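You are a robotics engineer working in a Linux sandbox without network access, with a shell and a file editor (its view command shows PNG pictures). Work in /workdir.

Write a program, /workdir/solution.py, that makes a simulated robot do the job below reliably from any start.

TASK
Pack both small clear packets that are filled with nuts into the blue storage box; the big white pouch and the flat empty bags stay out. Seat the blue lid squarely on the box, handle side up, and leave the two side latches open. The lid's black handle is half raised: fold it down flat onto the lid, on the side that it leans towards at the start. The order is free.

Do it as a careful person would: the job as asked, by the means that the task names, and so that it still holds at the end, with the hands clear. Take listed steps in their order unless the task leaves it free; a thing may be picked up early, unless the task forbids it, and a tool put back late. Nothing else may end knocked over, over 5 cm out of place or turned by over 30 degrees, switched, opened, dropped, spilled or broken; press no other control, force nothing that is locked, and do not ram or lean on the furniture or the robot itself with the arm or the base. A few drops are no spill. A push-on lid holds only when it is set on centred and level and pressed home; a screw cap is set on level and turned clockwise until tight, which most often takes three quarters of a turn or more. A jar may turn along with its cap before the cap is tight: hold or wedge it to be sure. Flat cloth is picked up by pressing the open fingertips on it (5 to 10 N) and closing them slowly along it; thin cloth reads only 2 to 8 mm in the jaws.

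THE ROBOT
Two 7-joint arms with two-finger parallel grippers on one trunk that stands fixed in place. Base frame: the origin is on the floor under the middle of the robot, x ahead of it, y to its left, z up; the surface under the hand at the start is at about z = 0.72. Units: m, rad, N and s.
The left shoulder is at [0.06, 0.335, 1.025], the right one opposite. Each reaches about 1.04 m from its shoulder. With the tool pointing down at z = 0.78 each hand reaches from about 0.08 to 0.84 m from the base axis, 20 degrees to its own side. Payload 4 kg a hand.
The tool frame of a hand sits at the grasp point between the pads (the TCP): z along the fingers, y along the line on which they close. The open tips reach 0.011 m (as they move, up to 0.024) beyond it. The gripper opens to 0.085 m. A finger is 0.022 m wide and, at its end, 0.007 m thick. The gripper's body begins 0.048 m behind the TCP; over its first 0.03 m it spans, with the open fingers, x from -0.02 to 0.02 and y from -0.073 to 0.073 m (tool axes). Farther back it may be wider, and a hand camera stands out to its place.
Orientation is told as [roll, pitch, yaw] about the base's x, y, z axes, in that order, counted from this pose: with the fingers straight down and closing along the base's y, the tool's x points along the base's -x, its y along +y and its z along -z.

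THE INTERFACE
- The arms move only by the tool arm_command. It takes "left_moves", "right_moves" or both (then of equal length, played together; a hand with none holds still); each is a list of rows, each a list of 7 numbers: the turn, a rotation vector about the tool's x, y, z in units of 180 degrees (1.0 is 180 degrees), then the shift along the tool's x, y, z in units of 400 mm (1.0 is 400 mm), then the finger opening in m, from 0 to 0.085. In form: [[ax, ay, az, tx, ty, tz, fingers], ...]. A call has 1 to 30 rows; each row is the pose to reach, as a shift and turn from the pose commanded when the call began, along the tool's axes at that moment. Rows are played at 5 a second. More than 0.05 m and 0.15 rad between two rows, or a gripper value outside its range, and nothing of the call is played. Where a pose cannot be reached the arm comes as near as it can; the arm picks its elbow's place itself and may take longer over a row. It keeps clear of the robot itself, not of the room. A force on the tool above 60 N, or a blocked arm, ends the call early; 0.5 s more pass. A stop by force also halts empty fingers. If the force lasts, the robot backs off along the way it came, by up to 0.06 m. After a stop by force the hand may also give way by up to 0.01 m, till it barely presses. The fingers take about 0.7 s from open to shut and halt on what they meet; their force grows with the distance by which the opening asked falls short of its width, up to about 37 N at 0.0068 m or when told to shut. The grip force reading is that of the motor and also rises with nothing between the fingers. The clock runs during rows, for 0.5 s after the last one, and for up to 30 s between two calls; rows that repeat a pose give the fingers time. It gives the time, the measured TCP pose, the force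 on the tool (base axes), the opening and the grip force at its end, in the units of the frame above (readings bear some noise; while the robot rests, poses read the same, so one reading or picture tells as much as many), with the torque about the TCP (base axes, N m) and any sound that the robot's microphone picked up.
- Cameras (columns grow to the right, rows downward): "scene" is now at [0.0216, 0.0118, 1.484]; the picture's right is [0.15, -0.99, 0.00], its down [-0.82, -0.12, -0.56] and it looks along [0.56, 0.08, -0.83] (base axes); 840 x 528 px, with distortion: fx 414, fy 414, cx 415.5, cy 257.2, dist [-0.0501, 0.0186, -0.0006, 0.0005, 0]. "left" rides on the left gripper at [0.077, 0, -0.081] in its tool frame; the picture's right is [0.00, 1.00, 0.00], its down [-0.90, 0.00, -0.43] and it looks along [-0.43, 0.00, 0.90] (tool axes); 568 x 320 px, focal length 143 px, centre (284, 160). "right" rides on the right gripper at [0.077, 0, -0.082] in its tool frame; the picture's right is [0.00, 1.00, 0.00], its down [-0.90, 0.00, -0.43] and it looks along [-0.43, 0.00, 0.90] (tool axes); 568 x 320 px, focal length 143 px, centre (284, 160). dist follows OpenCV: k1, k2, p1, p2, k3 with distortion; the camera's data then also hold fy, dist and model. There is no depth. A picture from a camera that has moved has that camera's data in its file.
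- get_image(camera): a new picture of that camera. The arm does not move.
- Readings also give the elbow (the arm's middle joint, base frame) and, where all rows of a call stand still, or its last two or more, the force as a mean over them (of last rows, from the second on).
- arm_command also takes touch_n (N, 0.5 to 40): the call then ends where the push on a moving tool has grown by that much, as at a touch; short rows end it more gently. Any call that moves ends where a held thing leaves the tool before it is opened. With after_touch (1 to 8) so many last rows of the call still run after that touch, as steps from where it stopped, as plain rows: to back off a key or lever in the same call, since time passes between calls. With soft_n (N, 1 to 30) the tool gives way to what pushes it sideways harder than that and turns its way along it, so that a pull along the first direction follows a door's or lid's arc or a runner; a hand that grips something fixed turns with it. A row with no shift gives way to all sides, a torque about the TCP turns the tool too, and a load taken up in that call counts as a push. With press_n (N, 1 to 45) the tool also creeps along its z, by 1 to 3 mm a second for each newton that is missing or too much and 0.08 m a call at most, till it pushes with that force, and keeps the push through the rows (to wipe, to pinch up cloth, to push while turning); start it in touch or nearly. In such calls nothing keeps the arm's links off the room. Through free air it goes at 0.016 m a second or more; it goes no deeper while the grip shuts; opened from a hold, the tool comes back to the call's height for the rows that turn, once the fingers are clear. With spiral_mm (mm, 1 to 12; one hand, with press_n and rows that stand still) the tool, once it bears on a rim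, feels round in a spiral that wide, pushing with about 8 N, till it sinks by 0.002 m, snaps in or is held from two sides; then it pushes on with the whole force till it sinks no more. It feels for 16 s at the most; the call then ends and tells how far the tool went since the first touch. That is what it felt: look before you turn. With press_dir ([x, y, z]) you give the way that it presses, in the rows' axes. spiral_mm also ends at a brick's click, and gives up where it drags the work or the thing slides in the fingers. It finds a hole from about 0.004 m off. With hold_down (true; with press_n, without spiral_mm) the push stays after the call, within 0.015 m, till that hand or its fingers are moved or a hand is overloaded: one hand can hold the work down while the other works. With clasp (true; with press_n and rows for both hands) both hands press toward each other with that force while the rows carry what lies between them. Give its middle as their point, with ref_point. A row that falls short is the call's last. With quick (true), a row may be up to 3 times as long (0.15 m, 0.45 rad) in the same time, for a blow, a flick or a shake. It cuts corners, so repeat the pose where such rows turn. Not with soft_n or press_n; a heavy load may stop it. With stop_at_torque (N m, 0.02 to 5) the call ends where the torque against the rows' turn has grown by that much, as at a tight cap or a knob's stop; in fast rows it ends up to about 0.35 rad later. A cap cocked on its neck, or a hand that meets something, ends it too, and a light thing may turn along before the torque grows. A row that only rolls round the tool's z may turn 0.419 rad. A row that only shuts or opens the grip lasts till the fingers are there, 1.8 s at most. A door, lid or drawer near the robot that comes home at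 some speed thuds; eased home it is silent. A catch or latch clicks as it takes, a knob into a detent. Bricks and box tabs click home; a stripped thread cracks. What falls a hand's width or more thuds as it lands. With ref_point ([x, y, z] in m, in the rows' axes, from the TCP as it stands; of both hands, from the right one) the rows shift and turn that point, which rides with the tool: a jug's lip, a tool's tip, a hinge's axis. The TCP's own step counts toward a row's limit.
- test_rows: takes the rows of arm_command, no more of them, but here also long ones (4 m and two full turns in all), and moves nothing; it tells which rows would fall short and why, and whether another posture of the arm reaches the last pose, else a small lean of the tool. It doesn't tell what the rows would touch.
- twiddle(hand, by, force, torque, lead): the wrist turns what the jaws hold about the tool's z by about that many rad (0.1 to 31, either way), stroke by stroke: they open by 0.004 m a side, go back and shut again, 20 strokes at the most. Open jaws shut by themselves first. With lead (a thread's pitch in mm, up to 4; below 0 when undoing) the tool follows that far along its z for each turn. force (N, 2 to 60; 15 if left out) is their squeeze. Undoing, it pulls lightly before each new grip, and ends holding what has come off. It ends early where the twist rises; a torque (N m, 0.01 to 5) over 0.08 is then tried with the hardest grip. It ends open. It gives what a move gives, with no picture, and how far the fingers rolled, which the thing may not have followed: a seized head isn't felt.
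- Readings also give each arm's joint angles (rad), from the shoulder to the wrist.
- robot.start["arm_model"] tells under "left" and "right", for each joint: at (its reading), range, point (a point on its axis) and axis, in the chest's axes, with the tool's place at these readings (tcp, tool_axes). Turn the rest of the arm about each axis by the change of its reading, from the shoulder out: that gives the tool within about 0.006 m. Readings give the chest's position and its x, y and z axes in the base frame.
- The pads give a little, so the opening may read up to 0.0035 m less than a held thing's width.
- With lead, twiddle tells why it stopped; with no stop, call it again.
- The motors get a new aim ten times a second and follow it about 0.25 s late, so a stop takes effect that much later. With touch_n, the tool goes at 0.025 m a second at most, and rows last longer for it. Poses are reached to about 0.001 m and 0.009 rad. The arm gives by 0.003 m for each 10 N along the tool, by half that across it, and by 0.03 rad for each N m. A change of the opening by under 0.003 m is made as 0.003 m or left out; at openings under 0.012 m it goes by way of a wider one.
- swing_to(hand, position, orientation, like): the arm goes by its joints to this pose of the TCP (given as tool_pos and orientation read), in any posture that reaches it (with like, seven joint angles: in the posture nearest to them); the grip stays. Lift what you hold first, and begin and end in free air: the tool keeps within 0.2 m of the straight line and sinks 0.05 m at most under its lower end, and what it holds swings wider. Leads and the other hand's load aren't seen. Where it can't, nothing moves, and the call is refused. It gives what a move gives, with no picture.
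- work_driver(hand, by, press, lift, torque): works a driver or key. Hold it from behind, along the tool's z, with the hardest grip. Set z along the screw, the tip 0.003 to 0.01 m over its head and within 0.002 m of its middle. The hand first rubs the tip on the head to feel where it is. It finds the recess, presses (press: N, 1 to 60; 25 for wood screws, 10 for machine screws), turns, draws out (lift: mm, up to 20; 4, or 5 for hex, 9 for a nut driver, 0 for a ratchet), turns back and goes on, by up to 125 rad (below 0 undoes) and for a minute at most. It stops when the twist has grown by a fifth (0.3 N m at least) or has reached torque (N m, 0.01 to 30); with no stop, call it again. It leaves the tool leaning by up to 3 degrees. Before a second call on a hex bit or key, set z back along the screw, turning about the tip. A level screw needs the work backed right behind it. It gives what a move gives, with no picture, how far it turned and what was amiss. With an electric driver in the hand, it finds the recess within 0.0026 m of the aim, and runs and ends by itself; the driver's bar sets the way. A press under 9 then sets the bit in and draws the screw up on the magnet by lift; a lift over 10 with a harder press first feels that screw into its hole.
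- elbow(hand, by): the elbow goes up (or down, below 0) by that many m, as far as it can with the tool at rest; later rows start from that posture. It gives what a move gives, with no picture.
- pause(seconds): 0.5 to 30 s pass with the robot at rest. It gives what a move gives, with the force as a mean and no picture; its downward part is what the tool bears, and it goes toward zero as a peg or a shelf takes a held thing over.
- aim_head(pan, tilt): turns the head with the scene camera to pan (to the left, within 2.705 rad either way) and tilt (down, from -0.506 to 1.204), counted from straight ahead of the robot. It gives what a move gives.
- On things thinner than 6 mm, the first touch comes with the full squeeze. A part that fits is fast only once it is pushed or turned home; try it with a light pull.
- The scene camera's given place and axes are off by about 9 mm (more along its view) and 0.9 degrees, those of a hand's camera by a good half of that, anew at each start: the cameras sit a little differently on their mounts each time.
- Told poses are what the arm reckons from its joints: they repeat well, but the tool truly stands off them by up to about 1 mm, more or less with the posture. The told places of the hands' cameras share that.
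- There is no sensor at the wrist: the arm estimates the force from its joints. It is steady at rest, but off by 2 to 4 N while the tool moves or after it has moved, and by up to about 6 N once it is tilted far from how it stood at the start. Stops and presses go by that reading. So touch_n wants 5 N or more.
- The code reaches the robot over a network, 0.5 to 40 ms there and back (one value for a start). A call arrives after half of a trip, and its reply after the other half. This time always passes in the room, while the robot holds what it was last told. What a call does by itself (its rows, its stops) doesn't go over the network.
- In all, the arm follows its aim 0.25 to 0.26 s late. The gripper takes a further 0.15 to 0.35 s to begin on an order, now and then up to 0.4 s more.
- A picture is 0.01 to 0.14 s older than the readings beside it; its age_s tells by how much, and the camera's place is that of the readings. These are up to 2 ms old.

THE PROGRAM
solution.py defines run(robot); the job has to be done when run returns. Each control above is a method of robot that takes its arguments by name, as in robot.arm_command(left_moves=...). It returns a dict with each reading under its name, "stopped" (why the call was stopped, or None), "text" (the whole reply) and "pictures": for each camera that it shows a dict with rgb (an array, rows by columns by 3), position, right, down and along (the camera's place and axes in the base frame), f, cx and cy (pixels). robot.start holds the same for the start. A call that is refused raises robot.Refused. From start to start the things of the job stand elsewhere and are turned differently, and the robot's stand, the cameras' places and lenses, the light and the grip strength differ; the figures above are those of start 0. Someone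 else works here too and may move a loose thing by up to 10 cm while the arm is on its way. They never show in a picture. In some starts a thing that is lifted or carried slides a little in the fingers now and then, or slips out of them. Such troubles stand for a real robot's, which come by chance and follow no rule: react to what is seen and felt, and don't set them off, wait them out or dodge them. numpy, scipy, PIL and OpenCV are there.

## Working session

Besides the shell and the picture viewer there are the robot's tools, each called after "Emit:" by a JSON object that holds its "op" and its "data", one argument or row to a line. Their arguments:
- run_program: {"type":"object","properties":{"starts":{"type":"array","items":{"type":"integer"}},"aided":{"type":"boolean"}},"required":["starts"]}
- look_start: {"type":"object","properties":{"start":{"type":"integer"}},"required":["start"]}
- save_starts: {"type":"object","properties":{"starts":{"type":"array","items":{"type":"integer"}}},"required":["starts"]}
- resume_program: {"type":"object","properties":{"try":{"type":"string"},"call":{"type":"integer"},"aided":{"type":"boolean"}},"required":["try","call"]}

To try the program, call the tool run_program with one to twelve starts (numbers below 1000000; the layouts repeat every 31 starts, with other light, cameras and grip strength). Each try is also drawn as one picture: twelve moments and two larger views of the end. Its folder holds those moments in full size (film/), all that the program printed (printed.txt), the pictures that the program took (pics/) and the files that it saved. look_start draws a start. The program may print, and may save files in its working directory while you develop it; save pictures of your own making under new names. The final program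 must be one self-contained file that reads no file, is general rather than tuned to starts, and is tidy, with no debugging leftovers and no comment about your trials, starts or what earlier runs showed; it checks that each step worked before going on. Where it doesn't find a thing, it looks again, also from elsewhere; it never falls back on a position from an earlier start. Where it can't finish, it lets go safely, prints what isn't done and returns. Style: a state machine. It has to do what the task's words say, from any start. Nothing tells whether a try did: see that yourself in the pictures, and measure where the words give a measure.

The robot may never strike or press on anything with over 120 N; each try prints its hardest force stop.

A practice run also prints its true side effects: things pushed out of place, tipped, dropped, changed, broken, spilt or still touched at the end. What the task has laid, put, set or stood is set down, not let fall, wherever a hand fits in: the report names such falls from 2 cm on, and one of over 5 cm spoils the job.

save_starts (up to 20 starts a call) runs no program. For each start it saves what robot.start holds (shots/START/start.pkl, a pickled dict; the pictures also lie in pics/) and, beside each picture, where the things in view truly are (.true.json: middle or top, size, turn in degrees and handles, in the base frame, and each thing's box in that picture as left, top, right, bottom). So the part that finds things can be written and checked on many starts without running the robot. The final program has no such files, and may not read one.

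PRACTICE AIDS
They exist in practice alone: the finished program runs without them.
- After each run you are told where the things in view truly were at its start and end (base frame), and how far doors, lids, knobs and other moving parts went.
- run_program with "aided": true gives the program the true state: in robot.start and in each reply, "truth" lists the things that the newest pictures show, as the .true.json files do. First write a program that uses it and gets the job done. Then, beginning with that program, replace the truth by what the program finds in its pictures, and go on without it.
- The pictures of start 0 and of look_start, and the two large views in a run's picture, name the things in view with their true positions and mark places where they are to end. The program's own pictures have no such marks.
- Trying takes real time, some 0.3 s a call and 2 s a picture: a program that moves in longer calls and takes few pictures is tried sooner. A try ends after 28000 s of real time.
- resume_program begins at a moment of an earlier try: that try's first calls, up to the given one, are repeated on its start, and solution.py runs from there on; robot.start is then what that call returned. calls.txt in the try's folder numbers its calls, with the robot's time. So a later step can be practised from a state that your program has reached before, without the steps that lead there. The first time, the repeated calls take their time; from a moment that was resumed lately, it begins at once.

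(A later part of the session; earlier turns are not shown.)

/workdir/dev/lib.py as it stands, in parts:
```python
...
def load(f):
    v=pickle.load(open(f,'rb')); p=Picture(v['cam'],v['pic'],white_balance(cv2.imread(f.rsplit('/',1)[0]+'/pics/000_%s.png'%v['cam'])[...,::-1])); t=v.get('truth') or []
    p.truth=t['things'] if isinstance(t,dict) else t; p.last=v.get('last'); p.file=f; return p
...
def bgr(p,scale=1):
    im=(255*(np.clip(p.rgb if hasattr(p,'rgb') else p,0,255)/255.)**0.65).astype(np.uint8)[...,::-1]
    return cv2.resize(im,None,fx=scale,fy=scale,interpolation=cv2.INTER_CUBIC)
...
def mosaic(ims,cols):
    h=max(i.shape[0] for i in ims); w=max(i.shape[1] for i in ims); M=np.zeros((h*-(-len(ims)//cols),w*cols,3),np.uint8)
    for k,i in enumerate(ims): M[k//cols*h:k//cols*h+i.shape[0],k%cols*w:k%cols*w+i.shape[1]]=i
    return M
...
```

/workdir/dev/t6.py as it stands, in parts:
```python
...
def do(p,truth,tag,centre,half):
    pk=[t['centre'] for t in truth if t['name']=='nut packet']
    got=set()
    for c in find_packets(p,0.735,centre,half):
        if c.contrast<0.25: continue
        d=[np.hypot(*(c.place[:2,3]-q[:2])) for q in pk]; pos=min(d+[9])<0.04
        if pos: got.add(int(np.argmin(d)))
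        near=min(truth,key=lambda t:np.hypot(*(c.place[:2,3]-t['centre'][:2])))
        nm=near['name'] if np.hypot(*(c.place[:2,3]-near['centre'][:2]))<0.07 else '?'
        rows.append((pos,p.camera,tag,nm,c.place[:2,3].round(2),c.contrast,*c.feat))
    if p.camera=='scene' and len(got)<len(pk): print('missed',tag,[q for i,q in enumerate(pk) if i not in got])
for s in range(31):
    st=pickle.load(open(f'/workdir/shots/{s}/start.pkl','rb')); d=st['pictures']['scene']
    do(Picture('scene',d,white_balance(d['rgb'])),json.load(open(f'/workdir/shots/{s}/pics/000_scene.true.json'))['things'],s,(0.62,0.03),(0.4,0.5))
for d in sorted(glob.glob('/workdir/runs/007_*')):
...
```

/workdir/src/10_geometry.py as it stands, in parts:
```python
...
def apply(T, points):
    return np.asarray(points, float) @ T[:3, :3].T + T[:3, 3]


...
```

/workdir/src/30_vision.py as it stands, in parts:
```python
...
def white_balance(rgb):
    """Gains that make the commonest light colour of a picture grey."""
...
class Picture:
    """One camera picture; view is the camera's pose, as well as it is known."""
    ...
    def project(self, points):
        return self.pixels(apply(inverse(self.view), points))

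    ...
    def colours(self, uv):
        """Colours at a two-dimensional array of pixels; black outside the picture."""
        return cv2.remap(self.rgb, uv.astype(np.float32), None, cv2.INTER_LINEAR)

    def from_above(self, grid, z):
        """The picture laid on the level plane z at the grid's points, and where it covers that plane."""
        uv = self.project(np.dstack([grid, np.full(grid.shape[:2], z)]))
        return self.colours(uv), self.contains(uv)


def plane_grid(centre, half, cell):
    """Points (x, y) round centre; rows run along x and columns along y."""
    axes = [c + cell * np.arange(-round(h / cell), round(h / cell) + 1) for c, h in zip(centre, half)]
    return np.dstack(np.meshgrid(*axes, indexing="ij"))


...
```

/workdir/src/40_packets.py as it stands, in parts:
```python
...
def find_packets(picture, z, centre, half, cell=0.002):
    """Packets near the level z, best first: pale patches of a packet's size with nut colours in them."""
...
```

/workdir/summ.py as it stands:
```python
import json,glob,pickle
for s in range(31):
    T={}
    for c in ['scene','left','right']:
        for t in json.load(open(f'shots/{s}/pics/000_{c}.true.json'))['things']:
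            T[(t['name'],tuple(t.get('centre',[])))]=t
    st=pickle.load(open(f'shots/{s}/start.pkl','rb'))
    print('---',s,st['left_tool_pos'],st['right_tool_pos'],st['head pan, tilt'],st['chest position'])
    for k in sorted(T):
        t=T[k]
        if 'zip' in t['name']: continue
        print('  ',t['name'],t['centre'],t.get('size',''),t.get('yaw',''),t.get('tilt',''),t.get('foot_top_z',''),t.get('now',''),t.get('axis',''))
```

View /workdir/start0/pics/000_scene.png

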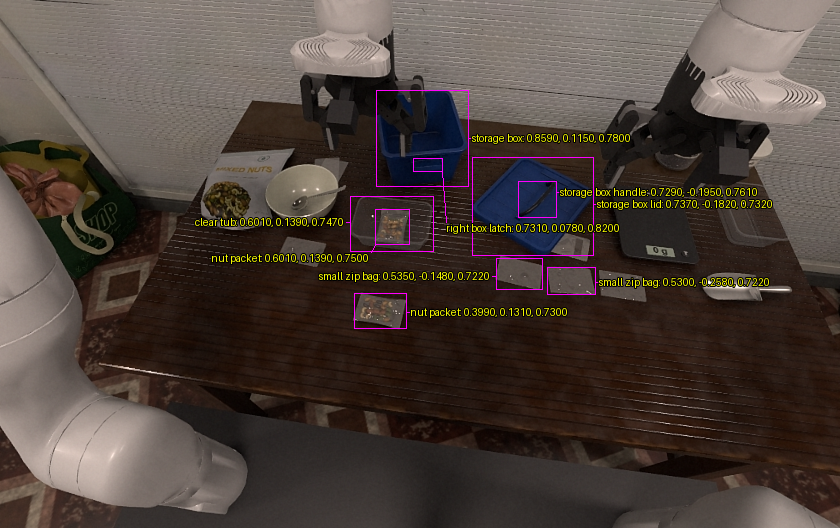

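```bash
cd /workdir && python summ.py; cd dev && python - <<'E'
from lib import *
import json
ims=[]
for s in range(31):
    st=pickle.load(open(f'/workdir/shots/{s}/start.pkl','rb')); d=st['pictures']['scene']
    p=Picture('scene',d,white_balance(d['rgb']))
    for t in json.load(open(f'/workdir/shots/{s}/pics/000_scene.true.json'))['things']:
        if t['name']=='nut packet':
            c,_=p.from_above(plane_grid(t['centre'][:2],(0.08,0.08),0.001),t['centre'][2]+0.005)
            im=bgr(c); cv2.putText(im,str(s),(2,12),0,0.4,(0,255,255),1); ims.append(im)
cv2.imwrite('/workdir/pics/pk.png',mosaic(ims,10))
E
```

```text
--- 0 [0.4418, 0.1276, 1.1212] [0.4065, -0.2156, 1.1381] [0.15, 0.972] [0.0002, 0.0001, 1.0248]
   clear tub [0.601, 0.139, 0.747] [0.171, 0.119, 0.055] -90.0 0 [0.72, 0.775]  
   nut packet [0.399, 0.131, 0.73] [0.065, 0.095, 0.02] 177.0 0 [0.72, 0.74]  
   nut packet [0.601, 0.139, 0.75] [0.065, 0.095, 0.02] -90.0 0 [0.74, 0.76]  
   right box latch [0.731, 0.078, 0.82]     80.0 [0.28, -0.96, 0.0]
   storage box [0.859, 0.115, 0.78] [0.237, 0.199, 0.12] -164.0 0 [0.72, 0.84]  
   storage box handle [0.729, -0.195, 0.761]     54.8 [-0.85, 0.53, 0.0]
   storage box lid [0.737, -0.182, 0.732] [0.248, 0.21, 0.02] 148.0 1 [0.72, 0.743]  
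--- 1 [0.43, 0.1625, 1.1036] [0.3876, -0.2475, 1.1318] [0.244, 0.824] [0.0, 0.0002, 1.0247]
   clear tub [0.601, 0.139, 0.747] [0.171, 0.119, 0.055] -90.0 0 [0.72, 0.775]  
   nut packet [0.381, -0.014, 0.73] [0.065, 0.095, 0.02] 172.0 0 [0.72, 0.74]  
   nut packet [0.601, 0.139, 0.75] [0.065, 0.095, 0.02] -90.0 0 [0.74, 0.76]  
   storage box [0.81, 0.096, 0.78] [0.237, 0.199, 0.12] 98.0 0 [0.72, 0.84]  
   storage box handle [0.918, -0.207, 0.759]     54.8 [0.11, 0.99, 0.0]
   storage box lid [0.934, -0.209, 0.73] [0.248, 0.21, 0.02] 84.0 0 [0.72, 0.74]  
--- 2 [0.4292, 0.1658, 1.132] [0.4323, -0.156, 1.1466] [-0.209, 0.902] [-0.0001, -0.0002, 1.0248]
   clear tub [0.651, 0.189, 0.747] [0.171, 0.119, 0.055] -90.0 0 [0.72, 0.775]  
   nut packet [0.344, 0.201, 0.73] [0.065, 0.095, 0.02] -50.0 0 [0.72, 0.74]  
   nut packet [0.651, 0.189, 0.75] [0.065, 0.095, 0.02] -90.0 0 [0.74, 0.76]  
   storage box [0.851, 0.118, 0.78] [0.237, 0.199, 0.12] 102.0 0 [0.72, 0.84]  
   storage box handle [0.778, -0.179, 0.76]     54.8 [-1.0, 0.05, 0.01]
   storage box lid [0.779, -0.163, 0.732] [0.248, 0.21, 0.02] 177.0 1 [0.72, 0.743]  
--- 3 [0.4146, 0.1995, 1.1456] [0.4973, -0.2189, 1.0581] [-0.042, 0.885] [-0.0001, 0.0001, 1.0247]
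   nut packet [0.325, 0.156, 0.73] [0.065, 0.095, 0.02] -109.0 0 [0.72, 0.74]  
   nut packet [0.651, 0.139, 0.75] [0.065, 0.095, 0.02] -90.0 0 [0.74, 0.76]  
   storage box [0.889, 0.094, 0.78] [0.237, 0.199, 0.12] -90.0 0 [0.72, 0.84]  
   storage box handle [0.878, -0.186, 0.759]     54.8 [0.99, 0.16, 0.0]
   storage box lid [0.88, -0.201, 0.73] [0.248, 0.21, 0.02] 9.0 0 [0.72, 0.74]  
--- 4 [0.4414, 0.1311, 1.1292] [0.4813, -0.2529, 1.0555] [-0.065, 0.901] [0.0, 0.0001, 1.0248]
   clear tub [0.651, 0.139, 0.747] [0.171, 0.119, 0.055] -90.0 0 [0.72, 0.775]  
   nut packet [0.309, -0.066, 0.73] [0.065, 0.095, 0.02] 151.0 0 [0.72, 0.74]  
   nut packet [0.651, 0.139, 0.75] [0.065, 0.095, 0.02] -90.0 0 [0.74, 0.76]  
   right box latch [0.736, 0.103, 0.82]     80.0 [0.0, -1.0, 0.0]
   storage box [0.87, 0.103, 0.78] [0.237, 0.199, 0.12] 180.0 0 [0.72, 0.84]  
   storage box handle [0.818, -0.21, 0.76]     54.7 [-0.64, 0.77, 0.0]
   storage box lid [0.83, -0.2, 0.731] [0.248, 0.21, 0.02] 130.0 1 [0.72, 0.742]  
--- 5 [0.4157, 0.196, 1.1422] [0.4274, -0.1709, 1.1434] [-0.335, 0.81] [-0.0001, -0.0001, 1.0249]
   nut packet [0.425, 0.001, 0.73] [0.065, 0.095, 0.02] 106.0 0 [0.72, 0.74]  
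   nut packet [0.651, 0.189, 0.75] [0.065, 0.095, 0.02] -90.0 0 [0.74, 0.76]  
   storage box [0.971, 0.128, 0.78] [0.237, 0.199, 0.12] 177.0 0 [0.72, 0.84]  
   storage box handle [0.983, -0.138, 0.759]     54.8 [0.99, -0.16, 0.0]
   storage box lid [0.98, -0.153, 0.73] [0.248, 0.21, 0.02] -9.0 0 [0.72, 0.74]  
--- 6 [0.4367, 0.1442, 1.1066] [0.4135, -0.2013, 1.1394] [-0.031, 0.902] [0.0001, -0.0001, 1.0249]
   clear tub [0.6, 0.139, 0.747] [0.171, 0.119, 0.055] -90.0 0 [0.72, 0.775]  
   nut packet [0.297, 0.194, 0.73] [0.065, 0.095, 0.02] -128.0 0 [0.72, 0.74]  
   nut packet [0.6, 0.139, 0.75] [0.065, 0.095, 0.02] -90.0 0 [0.74, 0.76]  
   storage box [0.897, 0.107, 0.78] [0.237, 0.199, 0.12] -84.0 0 [0.72, 0.84]  
   storage box handle [0.84, -0.178, 0.759]     54.8 [0.94, -0.33, 0.0]
   storage box lid [0.835, -0.193, 0.73] [0.248, 0.21, 0.02] -19.0 0 [0.72, 0.74]  
--- 7 [0.3622, 0.1028, 1.1507] [0.4114, -0.2058, 1.1223] [0.045, 0.937] [-0.0001, 0.0001, 1.0248]
   nut packet [0.291, -0.14, 0.73] [0.065, 0.095, 0.02] -77.0 0 [0.72, 0.74]  
   nut packet [0.601, 0.089, 0.75] [0.065, 0.095, 0.02] -90.0 0 [0.74, 0.76]  
   storage box [0.751, 0.089, 0.78] [0.237, 0.199, 0.12] -90.0 0 [0.72, 0.84]  
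   storage box handle [0.915, -0.251, 0.759]     54.8 [-0.86, 0.5, 0.0]
   storage box lid [0.923, -0.237, 0.73] [0.248, 0.21, 0.02] 150.0 0 [0.72, 0.74]  
--- 8 [0.4391, 0.1379, 1.066] [0.4842, -0.2464, 1.0673] [0.141, 0.986] [0.0, 0.0, 1.0249]
   bowl [0.644, 0.353, 0.756] [0.164, 0.164, 0.071] -90.0 0 [0.72, 0.791]  
   clear tub [0.601, 0.139, 0.747] [0.171, 0.119, 0.055] -90.0 0 [0.72, 0.775]  
   kitchen scale tare button [0.624, -0.515, 0.739]     -0.0 [0.0, 0.0, -1.0]
   left box latch [0.751, 0.272, 0.82]     80.0 [-1.0, 0.0, 0.0]
   nut packet [0.3, -0.09, 0.73] [0.065, 0.095, 0.02] -2.0 0 [0.72, 0.74]  
   nut packet [0.601, 0.139, 0.75] [0.065, 0.095, 0.02] -90.0 0 [0.74, 0.76]  
   right box latch [0.751, 0.005, 0.82]     80.0 [1.0, 0.0, 0.0]
   spoon [0.646, 0.32, 0.769] [0.161, 0.039, 0.017] 94.0 33 [0.718, 0.821]  
   storage box [0.751, 0.139, 0.78] [0.237, 0.199, 0.12] -90.0 0 [0.72, 0.84]  
   storage box handle [0.776, -0.204, 0.76]     54.9 [-0.97, -0.25, 0.01]
   storage box lid [0.772, -0.189, 0.732] [0.248, 0.21, 0.02] -165.0 1 [0.72, 0.743]  
--- 9 [0.4466, 0.1098, 1.067] [0.4025, -0.2219, 1.1551] [0.223, 0.801] [-0.0, -0.0001, 1.0247]
   bowl [0.644, 0.353, 0.756] [0.164, 0.164, 0.071] -90.0 0 [0.72, 0.791]  
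   clear tub [0.601, 0.139, 0.747] [0.171, 0.119, 0.055] -90.0 0 [0.72, 0.775]  
   nut packet [0.413, -0.146, 0.73] [0.065, 0.095, 0.02] -14.0 0 [0.72, 0.74]  
   nut packet [0.601, 0.139, 0.75] [0.065, 0.095, 0.02] -90.0 0 [0.74, 0.76]  
   right box latch [0.761, 0.141, 0.82]     80.0 [-0.19, -0.98, 0.0]
   spoon [0.646, 0.32, 0.769] [0.161, 0.039, 0.017] 94.0 33 [0.718, 0.821]  
   storage box [0.892, 0.115, 0.78] [0.237, 0.199, 0.12] 169.0 0 [0.72, 0.84]  
   storage box handle [0.731, -0.19, 0.76]     54.7 [0.47, 0.88, -0.01]
   storage box lid [0.745, -0.198, 0.732] [0.248, 0.21, 0.02] 62.0 1 [0.72, 0.744]  
--- 10 [0.3601, 0.1082, 1.144] [0.4089, -0.2106, 1.1528] [-0.098, 0.836] [0.0, 0.0001, 1.0249]
   nut packet [0.371, 0.158, 0.73] [0.065, 0.095, 0.02] -39.0 0 [0.72, 0.74]  
   nut packet [0.651, 0.139, 0.75] [0.065, 0.095, 0.02] -90.0 0 [0.74, 0.76]  
   storage box [0.801, 0.139, 0.78] [0.237, 0.199, 0.12] -90.0 0 [0.72, 0.84]  
   storage box handle [0.984, -0.154, 0.759]     54.8 [-0.96, -0.28, 0.0]
   storage box lid [0.98, -0.139, 0.73] [0.248, 0.21, 0.02] -164.0 0 [0.72, 0.74]  
--- 11 [0.436, 0.1468, 1.1214] [0.4322, -0.1566, 1.0948] [-0.251, 0.942] [0.0, 0.0001, 1.0249]
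   clear tub [0.651, 0.139, 0.747] [0.171, 0.119, 0.055] -90.0 0 [0.72, 0.775]  
   nut packet [0.294, 0.253, 0.73] [0.065, 0.095, 0.02] 178.0 0 [0.72, 0.74]  
   nut packet [0.651, 0.139, 0.75] [0.065, 0.095, 0.02] -90.0 0 [0.74, 0.76]  
   storage box [0.801, 0.139, 0.78] [0.237, 0.199, 0.12] -90.0 0 [0.72, 0.84]  
   storage box handle [0.865, -0.191, 0.759]     54.8 [0.07, 1.0, 0.0]
   storage box lid [0.881, -0.192, 0.73] [0.248, 0.21, 0.02] 86.0 0 [0.72, 0.74]  
--- 12 [0.4303, 0.1622, 1.1024] [0.4697, -0.2736, 1.0909] [-0.044, 1.025] [0.0, -0.0, 1.0246]
   bowl [0.644, 0.303, 0.756] [0.164, 0.164, 0.071] -90.0 0 [0.72, 0.791]  
   clear tub [0.601, 0.089, 0.747] [0.171, 0.119, 0.055] -90.0 0 [0.72, 0.775]  
   left box latch [0.751, 0.222, 0.82]     80.0 [-1.0, 0.0, 0.0]
   nut packet [0.331, -0.061, 0.73] [0.065, 0.095, 0.02] -179.0 0 [0.72, 0.74]  
   nut packet [0.601, 0.089, 0.75] [0.065, 0.095, 0.02] -90.0 0 [0.74, 0.76]  
   spoon [0.646, 0.27, 0.769] [0.161, 0.039, 0.017] 94.0 33 [0.718, 0.821]  
   storage box [0.751, 0.089, 0.78] [0.237, 0.199, 0.12] -90.0 0 [0.72, 0.84]  
   storage box handle [0.791, -0.193, 0.759]     54.8 [0.9, 0.44, 0.0]
   storage box lid [0.798, -0.207, 0.73] [0.248, 0.21, 0.02] 26.0 0 [0.72, 0.74]  
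--- 13 [0.4546, 0.2979, 1.0923] [0.4342, -0.1513, 1.0532] [0.216, 0.86] [-0.0001, 0.0001, 1.0249]
   bowl [0.644, 0.453, 0.756] [0.164, 0.164, 0.071] -90.0 0 [0.72, 0.791]  
   clear tub [0.601, 0.239, 0.747] [0.171, 0.119, 0.055] -90.0 0 [0.72, 0.775]  
   left box latch [0.751, 0.372, 0.82]     80.0 [-1.0, 0.0, 0.0]
   nut packet [0.475, 0.142, 0.73] [0.065, 0.095, 0.02] 6.0 0 [0.72, 0.74]  
   nut packet [0.601, 0.239, 0.75] [0.065, 0.095, 0.02] -90.0 0 [0.74, 0.76]  
   right box latch [0.751, 0.105, 0.82]     80.0 [1.0, 0.0, 0.0]
   spoon [0.646, 0.42, 0.769] [0.161, 0.039, 0.017] 94.0 33 [0.718, 0.821]  
   storage box [0.751, 0.239, 0.78] [0.237, 0.199, 0.12] -90.0 0 [0.72, 0.84]  
   storage box handle [0.919, -0.082, 0.759]     54.8 [-0.77, 0.64, 0.0]
   storage box lid [0.929, -0.07, 0.73] [0.248, 0.21, 0.02] 140.0 0 [0.72, 0.74]  
--- 14 [0.4933, 0.2274, 1.0574] [0.4352, -0.1473, 1.1281] [-0.096, 0.885] [0.0002, -0.0001, 1.0249]
   bowl [0.644, 0.403, 0.756] [0.164, 0.164, 0.071] -90.0 0 [0.72, 0.791]  
   clear tub [0.601, 0.189, 0.747] [0.171, 0.119, 0.055] -90.0 0 [0.72, 0.775]  
   left box latch [0.751, 0.322, 0.82]     80.0 [-1.0, 0.0, 0.0]
   nut packet [0.473, 0.185, 0.73] [0.065, 0.095, 0.02] 10.0 0 [0.72, 0.74]  
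   nut packet [0.601, 0.189, 0.75] [0.065, 0.095, 0.02] -90.0 0 [0.74, 0.76]  
   right box latch [0.751, 0.055, 0.82]     80.0 [1.0, 0.0, 0.0]
   spoon [0.646, 0.37, 0.769] [0.161, 0.039, 0.017] 94.0 33 [0.718, 0.821]  
   storage box [0.751, 0.189, 0.78] [0.237, 0.199, 0.12] -90.0 0 [0.72, 0.84]  
   storage box handle [0.857, -0.159, 0.759]     54.8 [-0.98, 0.2, 0.0]
   storage box lid [0.86, -0.143, 0.73] [0.248, 0.21, 0.02] 168.0 0 [0.72, 0.74]  
--- 15 [0.4213, 0.1846, 1.1363] [0.4149, -0.1987, 1.1533] [-0.173, 1.044] [0.0001, -0.0001, 1.0249]
   clear tub [0.601, 0.089, 0.747] [0.171, 0.119, 0.055] -90.0 0 [0.72, 0.775]  
   nut packet [0.409, 0.22, 0.73] [0.065, 0.095, 0.02] 133.0 0 [0.72, 0.74]  
   nut packet [0.601, 0.089, 0.75] [0.065, 0.095, 0.02] -90.0 0 [0.74, 0.76]  
   storage box [0.889, 0.092, 0.78] [0.237, 0.199, 0.12] 10.0 0 [0.72, 0.84]  
   storage box handle [0.936, -0.243, 0.759]     54.8 [0.97, -0.24, 0.0]
   storage box lid [0.932, -0.258, 0.73] [0.248, 0.21, 0.02] -14.0 0 [0.72, 0.74]  
--- 16 [0.4129, 0.2023, 1.1176] [0.4373, -0.1424, 1.1003] [-0.051, 0.808] [-0.0001, 0.0, 1.0248]
   clear tub [0.651, 0.139, 0.747] [0.171, 0.119, 0.055] -90.0 0 [0.72, 0.775]  
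   nut packet [0.463, -0.141, 0.73] [0.065, 0.095, 0.02] 3.0 0 [0.72, 0.74]  
   nut packet [0.651, 0.139, 0.75] [0.065, 0.095, 0.02] -90.0 0 [0.74, 0.76]  
   storage box [0.917, 0.181, 0.78] [0.237, 0.199, 0.12] -3.0 0 [0.72, 0.84]  
   storage box handle [0.882, -0.083, 0.759]     54.8 [0.12, 0.99, 0.0]
   storage box lid [0.898, -0.085, 0.73] [0.248, 0.21, 0.02] 83.0 0 [0.72, 0.74]  
--- 17 [0.4263, 0.1723, 1.0645] [0.4309, -0.1599, 1.0979] [0.019, 0.792] [0.0, 0.0001, 1.0249]
   bowl [0.644, 0.353, 0.756] [0.164, 0.164, 0.071] -90.0 0 [0.72, 0.791]  
   clear tub [0.601, 0.139, 0.747] [0.171, 0.119, 0.055] -90.0 0 [0.72, 0.775]  
   left box latch [0.8, 0.205, 0.82]     80.0 [-0.62, -0.78, 0.0]
   nut packet [0.428, 0.234, 0.73] [0.065, 0.095, 0.02] -145.0 0 [0.72, 0.74]  
   nut packet [0.601, 0.139, 0.75] [0.065, 0.095, 0.02] -90.0 0 [0.74, 0.76]  
   spoon [0.646, 0.32, 0.769] [0.161, 0.039, 0.017] 94.0 33 [0.718, 0.821]  
   storage box [0.904, 0.122, 0.78] [0.237, 0.199, 0.12] -39.0 0 [0.72, 0.84]  
   storage box handle [0.888, -0.198, 0.759]     54.8 [-0.3, 0.96, 0.0]
   storage box lid [0.903, -0.193, 0.73] [0.248, 0.21, 0.02] 107.0 0 [0.72, 0.74]  
--- 18 [0.4453, 0.1153, 1.0885] [0.4507, -0.3039, 1.0789] [-0.389, 0.929] [-0.0001, 0.0, 1.0248]
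   bowl [0.644, 0.303, 0.756] [0.164, 0.164, 0.071] -90.0 0 [0.72, 0.791]  
   clear tub [0.601, 0.089, 0.747] [0.171, 0.119, 0.055] -90.0 0 [0.72, 0.775]  
   left box latch [0.751, 0.222, 0.82]     80.0 [-1.0, 0.0, 0.0]
   nut packet [0.379, -0.011, 0.73] [0.065, 0.095, 0.02] -62.0 0 [0.72, 0.74]  
   nut packet [0.601, 0.089, 0.75] [0.065, 0.095, 0.02] -90.0 0 [0.74, 0.76]  
   right box latch [0.751, -0.045, 0.82]     80.0 [1.0, 0.0, 0.0]
   spoon [0.646, 0.27, 0.769] [0.161, 0.039, 0.017] 94.0 33 [0.718, 0.821]  
   storage box [0.751, 0.089, 0.78] [0.237, 0.199, 0.12] -90.0 0 [0.72, 0.84]  
   storage box handle [0.718, -0.224, 0.76]     54.6 [0.99, -0.15, 0.0]
   storage box lid [0.716, -0.24, 0.731] [0.248, 0.21, 0.02] -9.0 1 [0.72, 0.743]  
--- 19 [0.4095, 0.2083, 1.1338] [0.4275, -0.1695, 1.1103] [0.086, 0.777] [-0.0001, 0.0, 1.0248]
   clear tub [0.601, 0.189, 0.747] [0.171, 0.119, 0.055] -90.0 0 [0.72, 0.775]  
   nut packet [0.372, 0.209, 0.73] [0.065, 0.095, 0.02] -172.0 0 [0.72, 0.74]  
   nut packet [0.601, 0.189, 0.75] [0.065, 0.095, 0.02] -90.0 0 [0.74, 0.76]  
   storage box [0.751, 0.189, 0.78] [0.237, 0.199, 0.12] -90.0 0 [0.72, 0.84]  
   storage box handle [0.866, -0.154, 0.759]     54.8 [-0.95, 0.3, 0.0]
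   storage box lid [0.871, -0.139, 0.73] [0.248, 0.21, 0.02] 163.0 0 [0.72, 0.74]  
--- 20 [0.3608, 0.1056, 1.148] [0.406, -0.215, 1.1559] [0.164, 0.888] [-0.0, 0.0, 1.0247]
   nut packet [0.276, 0.237, 0.73] [0.065, 0.095, 0.02] -87.0 0 [0.72, 0.74]  
   nut packet [0.601, 0.089, 0.75] [0.065, 0.095, 0.02] -90.0 0 [0.74, 0.76]  
   storage box [0.84, 0.064, 0.78] [0.237, 0.199, 0.12] 2.0 0 [0.72, 0.84]  
   storage box handle [0.886, -0.251, 0.759]     54.8 [-0.56, 0.83, 0.0]
   storage box lid [0.899, -0.242, 0.73] [0.248, 0.21, 0.02] 124.0 0 [0.72, 0.74]  
--- 21 [0.4195, 0.1882, 1.1176] [0.4796, -0.2552, 1.0631] [0.066, 0.876] [-0.0, -0.0001, 1.0248]
   clear tub [0.601, 0.139, 0.747] [0.171, 0.119, 0.055] -90.0 0 [0.72, 0.775]  
   kitchen scale tare button [0.624, -0.515, 0.739]     -0.0 [0.0, 0.0, -1.0]
   nut packet [0.317, 0.119, 0.73] [0.065, 0.095, 0.02] -163.0 0 [0.72, 0.74]  
   nut packet [0.601, 0.139, 0.75] [0.065, 0.095, 0.02] -90.0 0 [0.74, 0.76]  
   storage box [0.898, 0.122, 0.78] [0.237, 0.199, 0.12] 6.0 0 [0.72, 0.84]  
   storage box handle [0.781, -0.226, 0.76]     54.8 [0.0, -1.0, 0.0]
   storage box lid [0.765, -0.226, 0.731] [0.248, 0.21, 0.02] -90.0 1 [0.72, 0.742]  
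--- 22 [0.436, 0.1466, 1.0623] [0.4066, -0.2151, 1.0924] [-0.246, 0.819] [0.0, -0.0, 1.0248]
   bowl [0.644, 0.353, 0.756] [0.164, 0.164, 0.071] -90.0 0 [0.72, 0.791]  
   clear tub [0.601, 0.139, 0.747] [0.171, 0.119, 0.055] -90.0 0 [0.72, 0.775]  
   left box latch [0.81, 0.199, 0.82]     80.0 [-0.29, -0.96, 0.0]
   nut packet [0.451, -0.123, 0.73] [0.065, 0.095, 0.02] 176.0 0 [0.72, 0.74]  
   nut packet [0.601, 0.139, 0.75] [0.065, 0.095, 0.02] -90.0 0 [0.74, 0.76]  
   spoon [0.646, 0.32, 0.769] [0.161, 0.039, 0.017] 94.0 33 [0.718, 0.821]  
   storage box [0.938, 0.161, 0.78] [0.237, 0.199, 0.12] -17.0 0 [0.72, 0.84]  
   storage box handle [0.929, -0.22, 0.759]     54.8 [0.99, 0.17, 0.0]
   storage box lid [0.931, -0.235, 0.73] [0.248, 0.21, 0.02] 10.0 0 [0.72, 0.74]  
--- 23 [0.4274, 0.1683, 1.1286] [0.4301, -0.1619, 1.1057] [0.33, 0.813] [-0.0001, 0.0002, 1.0247]
   clear tub [0.601, 0.139, 0.747] [0.171, 0.119, 0.055] -90.0 0 [0.72, 0.775]  
   nut packet [0.386, 0.196, 0.73] [0.065, 0.095, 0.02] 21.0 0 [0.72, 0.74]  
   nut packet [0.601, 0.139, 0.75] [0.065, 0.095, 0.02] -90.0 0 [0.74, 0.76]  
   storage box [0.89, 0.159, 0.78] [0.237, 0.199, 0.12] 176.0 0 [0.72, 0.84]  
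   storage box handle [0.774, -0.15, 0.759]     54.8 [-0.14, 0.99, 0.0]
   storage box lid [0.79, -0.148, 0.73] [0.248, 0.21, 0.02] 98.0 0 [0.72, 0.74]  
--- 24 [0.4384, 0.1379, 1.0909] [0.4303, -0.1629, 1.1506] [0.141, 0.937] [0.0001, -0.0001, 1.0248]
   clear tub [0.601, 0.139, 0.747] [0.171, 0.119, 0.055] -90.0 0 [0.72, 0.775]  
   left box latch [0.751, 0.272, 0.82]     80.0 [-1.0, 0.0, 0.0]
   nut packet [0.315, 0.118, 0.73] [0.065, 0.095, 0.02] -92.0 0 [0.72, 0.74]  
   nut packet [0.601, 0.139, 0.75] [0.065, 0.095, 0.02] -90.0 0 [0.74, 0.76]  
   right box latch [0.751, 0.005, 0.82]     80.0 [1.0, 0.0, 0.0]
   spoon [0.646, 0.32, 0.769] [0.161, 0.039, 0.017] 94.0 33 [0.718, 0.821]  
   storage box [0.751, 0.139, 0.78] [0.237, 0.199, 0.12] -90.0 0 [0.72, 0.84]  
   storage box handle [0.716, -0.212, 0.759]     54.8 [-0.13, -0.99, 0.0]
   storage box lid [0.7, -0.21, 0.731] [0.248, 0.21, 0.02] -97.0 0 [0.72, 0.742]  
--- 25 [0.4475, 0.1057, 1.1106] [0.4584, -0.291, 1.0795] [0.197, 0.969] [-0.0001, 0.0, 1.0249]
   clear tub [0.601, 0.139, 0.747] [0.171, 0.119, 0.055] -90.0 0 [0.72, 0.775]  
   kitchen scale tare button [0.624, -0.515, 0.739]     -0.0 [0.0, 0.0, -1.0]
   nut packet [0.439, -0.08, 0.73] [0.065, 0.095, 0.02] -152.0 0 [0.72, 0.74]  
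   nut packet [0.601, 0.139, 0.75] [0.065, 0.095, 0.02] -90.0 0 [0.74, 0.76]  
   right box latch [0.751, 0.005, 0.82]     80.0 [1.0, 0.0, 0.0]
   storage box [0.751, 0.139, 0.78] [0.237, 0.199, 0.12] -90.0 0 [0.72, 0.84]  
   storage box handle [0.679, -0.228, 0.76]     54.7 [-0.12, 0.99, 0.0]
   storage box lid [0.694, -0.226, 0.732] [0.248, 0.21, 0.02] 97.0 1 [0.72, 0.743]  
--- 26 [0.3594, 0.1115, 1.1521] [0.411, -0.2061, 1.1218] [-0.267, 0.939] [-0.0, -0.0, 1.0249]
   nut packet [0.453, 0.037, 0.73] [0.065, 0.095, 0.02] -50.0 0 [0.72, 0.74]  
   nut packet [0.651, 0.089, 0.75] [0.065, 0.095, 0.02] -90.0 0 [0.74, 0.76]  
   storage box [0.854, 0.079, 0.78] [0.237, 0.199, 0.12] -86.0 0 [0.72, 0.84]  
   storage box handle [0.868, -0.259, 0.759]     54.8 [-0.42, -0.91, 0.0]
   storage box lid [0.854, -0.252, 0.73] [0.248, 0.21, 0.02] -115.0 0 [0.72, 0.74]  
--- 27 [0.4192, 0.189, 1.0964] [0.4363, -0.1452, 1.1218] [0.002, 0.911] [-0.0, 0.0001, 1.0248]
   clear tub [0.651, 0.139, 0.747] [0.171, 0.119, 0.055] -90.0 0 [0.72, 0.775]  
   nut packet [0.475, 0.217, 0.73] [0.065, 0.095, 0.02] 38.0 0 [0.72, 0.74]  
   nut packet [0.651, 0.139, 0.75] [0.065, 0.095, 0.02] -90.0 0 [0.74, 0.76]  
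   storage box [0.87, 0.125, 0.78] [0.237, 0.199, 0.12] 97.0 0 [0.72, 0.84]  
   storage box handle [0.971, -0.169, 0.759]     54.8 [0.78, -0.62, 0.0]
   storage box lid [0.961, -0.181, 0.73] [0.248, 0.21, 0.02] -38.0 0 [0.72, 0.74]  
--- 28 [0.4155, 0.1967, 1.0976] [0.427, -0.1685, 1.0682] [-0.267, 0.972] [0.0, 0.0001, 1.0248]
   clear tub [0.65, 0.139, 0.747] [0.171, 0.119, 0.055] -90.0 0 [0.72, 0.775]  
   left box latch [0.75, 0.151, 0.82]     80.0 [-0.24, -0.97, 0.0]
   nut packet [0.404, 0.214, 0.73] [0.065, 0.095, 0.02] 169.0 0 [0.72, 0.74]  
   nut packet [0.65, 0.139, 0.75] [0.065, 0.095, 0.02] -90.0 0 [0.74, 0.76]  
   storage box [0.88, 0.12, 0.78] [0.237, 0.199, 0.12] -14.0 0 [0.72, 0.84]  
   storage box handle [0.767, -0.194, 0.761]     54.6 [-0.27, 0.96, 0.0]
   storage box lid [0.782, -0.19, 0.732] [0.248, 0.21, 0.02] 106.0 1 [0.72, 0.743]  
--- 29 [0.3948, 0.2358, 1.1598] [0.4297, -0.1635, 1.1066] [0.103, 1.0] [0.0, 0.0, 1.0247]
   nut packet [0.341, 0.245, 0.73] [0.065, 0.095, 0.02] 36.0 0 [0.72, 0.74]  
   nut packet [0.601, 0.139, 0.75] [0.065, 0.095, 0.02] -90.0 0 [0.74, 0.76]  
   storage box [0.751, 0.139, 0.78] [0.237, 0.199, 0.12] -90.0 0 [0.72, 0.84]  
   storage box handle [0.755, -0.094, 0.759]     54.8 [1.0, -0.01, 0.0]
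   storage box lid [0.755, -0.11, 0.73] [0.248, 0.21, 0.02] 0.0 0 [0.72, 0.74]  
--- 30 [0.4399, 0.1342, 1.1] [0.4679, -0.2766, 1.0712] [0.206, 0.977] [-0.0001, -0.0001, 1.0248]
   bowl [0.644, 0.303, 0.756] [0.164, 0.164, 0.071] -90.0 0 [0.72, 0.791]  
   clear tub [0.601, 0.089, 0.747] [0.171, 0.119, 0.055] -90.0 0 [0.72, 0.775]  
   left box latch [0.751, 0.222, 0.82]     80.0 [-1.0, 0.0, 0.0]
   nut packet [0.432, 0.284, 0.73] [0.065, 0.095, 0.02] -173.0 0 [0.72, 0.74]  
   nut packet [0.601, 0.089, 0.75] [0.065, 0.095, 0.02] -90.0 0 [0.74, 0.76]  
   right box latch [0.751, -0.045, 0.82]     80.0 [1.0, 0.0, 0.0]
   spoon [0.646, 0.27, 0.769] [0.161, 0.039, 0.017] 94.0 33 [0.718, 0.821]  
   storage box [0.751, 0.089, 0.78] [0.237, 0.199, 0.12] -90.0 0 [0.72, 0.84]  
   storage box handle [0.896, -0.205, 0.759]     54.8 [0.92, 0.38, 0.0]
   storage box lid [0.902, -0.219, 0.73] [0.248, 0.21, 0.02] 22.0 0 [0.72, 0.74]  
```

View /workdir/pics/pk.png

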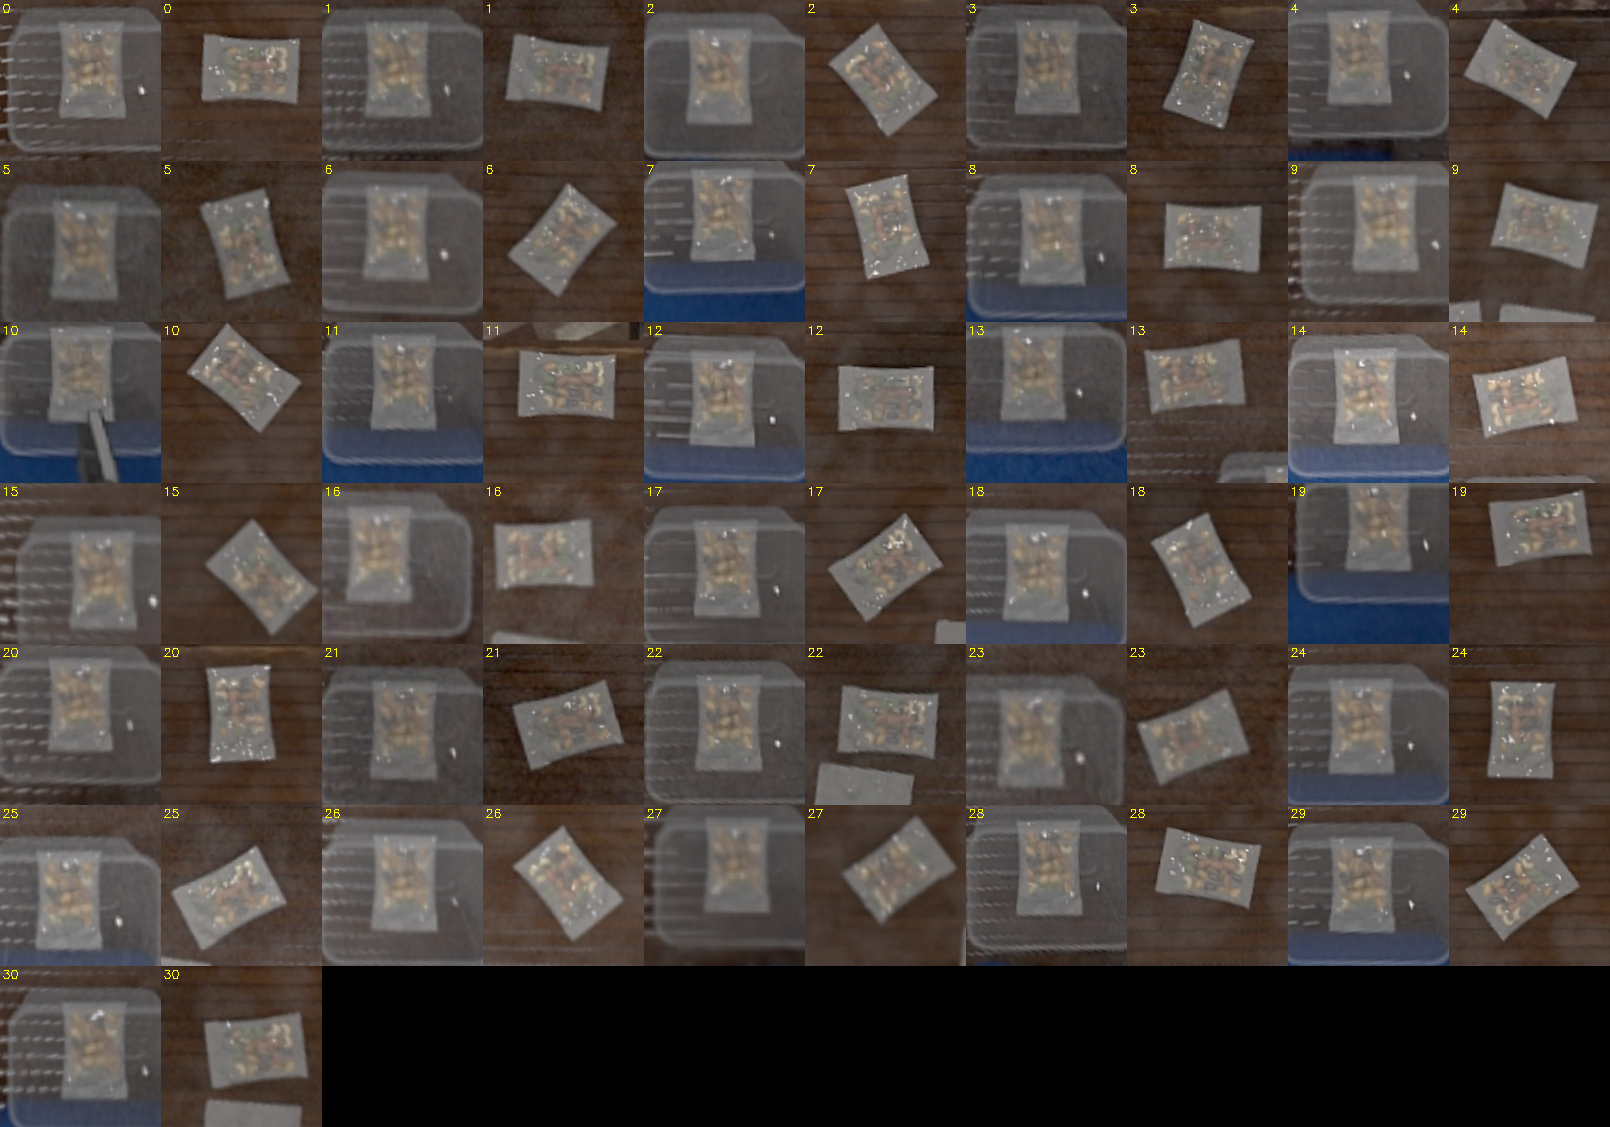

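```bash
cd /workdir/dev && cat > t6.py <<'E'
from lib import *
import json
rows=[]
def do(p,truth,tag,centre,half):
    pk=[t['centre'] for t in truth if t['name']=='nut packet']
    got=set()
    for c in find_packets(p,0.735,centre,half):
        if c.contrast<0.25: continue
        d=[np.hypot(*(c.place[:2,3]-q[:2])) for q in pk]; pos=min(d+[9])<0.06
        if pos:
            if int(np.argmin(d)) in got: continue
            got.add(int(np.argmin(d)))
        near=min(truth,key=lambda t:np.hypot(*(c.place[:2,3]-t['centre'][:2])))
        nm=near['name'] if np.hypot(*(c.place[:2,3]-near['centre'][:2]))<0.07 else '?'
        g=plane_grid((0,0),(0.07,0.05),0.002)
        crop=p.colours(p.project(apply(c.place,np.dstack([g,np.zeros(g.shape[:2])]))))
        rows.append(dict(pos=pos,cam=p.camera,tag=tag,nm=nm,xy=c.place[:2,3].round(2),contrast=c.contrast,feat=c.feat,crop=crop))
    if p.camera=='scene' and len(got)<len(pk): print('missed',tag,[q for i,q in enumerate(pk) if i not in got])
for s in range(31):
    st=pickle.load(open(f'/workdir/shots/{s}/start.pkl','rb')); d=st['pictures']['scene']
    do(Picture('scene',d,white_balance(d['rgb'])),json.load(open(f'/workdir/shots/{s}/pics/000_scene.true.json'))['things'],s,(0.62,0.03),(0.4,0.5))
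for d in sorted(glob.glob('/workdir/runs/007_*')):
    ps=[load(f) for f in sorted(glob.glob(d+'/v*.pkl'))]
    do(ps[0],ps[0].truth,d[-7:],(0.62,0.03),(0.4,0.5))
    for k,t in enumerate([t for t in ps[0].truth if t['name']=='nut packet']): do(ps[1+k],ps[0].truth,d[-7:],t['centre'][:2],(0.13,0.13))
pickle.dump(rows,open('rows.pkl','wb'))
print('contrast ymean y85 sd(g-b) sd(r-g) ends |ends| lit sdb')
for cam in ('scene','left'):
  for pos in (1,0):
    v=np.array([[r['contrast'],*r['feat']] for r in rows if r['pos']==pos and r['cam']==cam]); print(cam,pos,len(v),'\n   min',v.min(0).round(3),'\n   max',v.max(0).round(3))
E
time python t6.py; nproc
```

```text
contrast ymean y85 sd(g-b) sd(r-g) ends |ends| lit sdb
scene 1 74 
   min [0.689 0.068 0.103 0.034 0.042 0.01  0.01  0.995 0.078] 
   max [0.994 0.148 0.215 0.076 0.078 0.081 0.081 1.    0.128]
scene 0 999 
   min [ 0.432 -1.868 -1.661  0.003  0.004 -2.793  0.007  0.379  0.   ] 
   max [0.989 0.27  0.71  0.546 0.323 0.808 2.793 1.    0.446]
left 1 16 
   min [ 0.61   0.005  0.09   0.042  0.047 -0.072  0.022  0.571  0.082] 
   max [0.969 0.117 0.204 0.089 0.149 0.44  0.44  1.    0.414]
left 0 102 
   min [ 0.251 -1.648 -1.548  0.003  0.006 -1.603  0.058  0.484  0.   ] 
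   max [0.989 0.206 0.346 0.545 0.328 0.701 1.603 1.    0.414]
2
real	0m40.292s
user	0m40.185s
sys	0m0.308s
```

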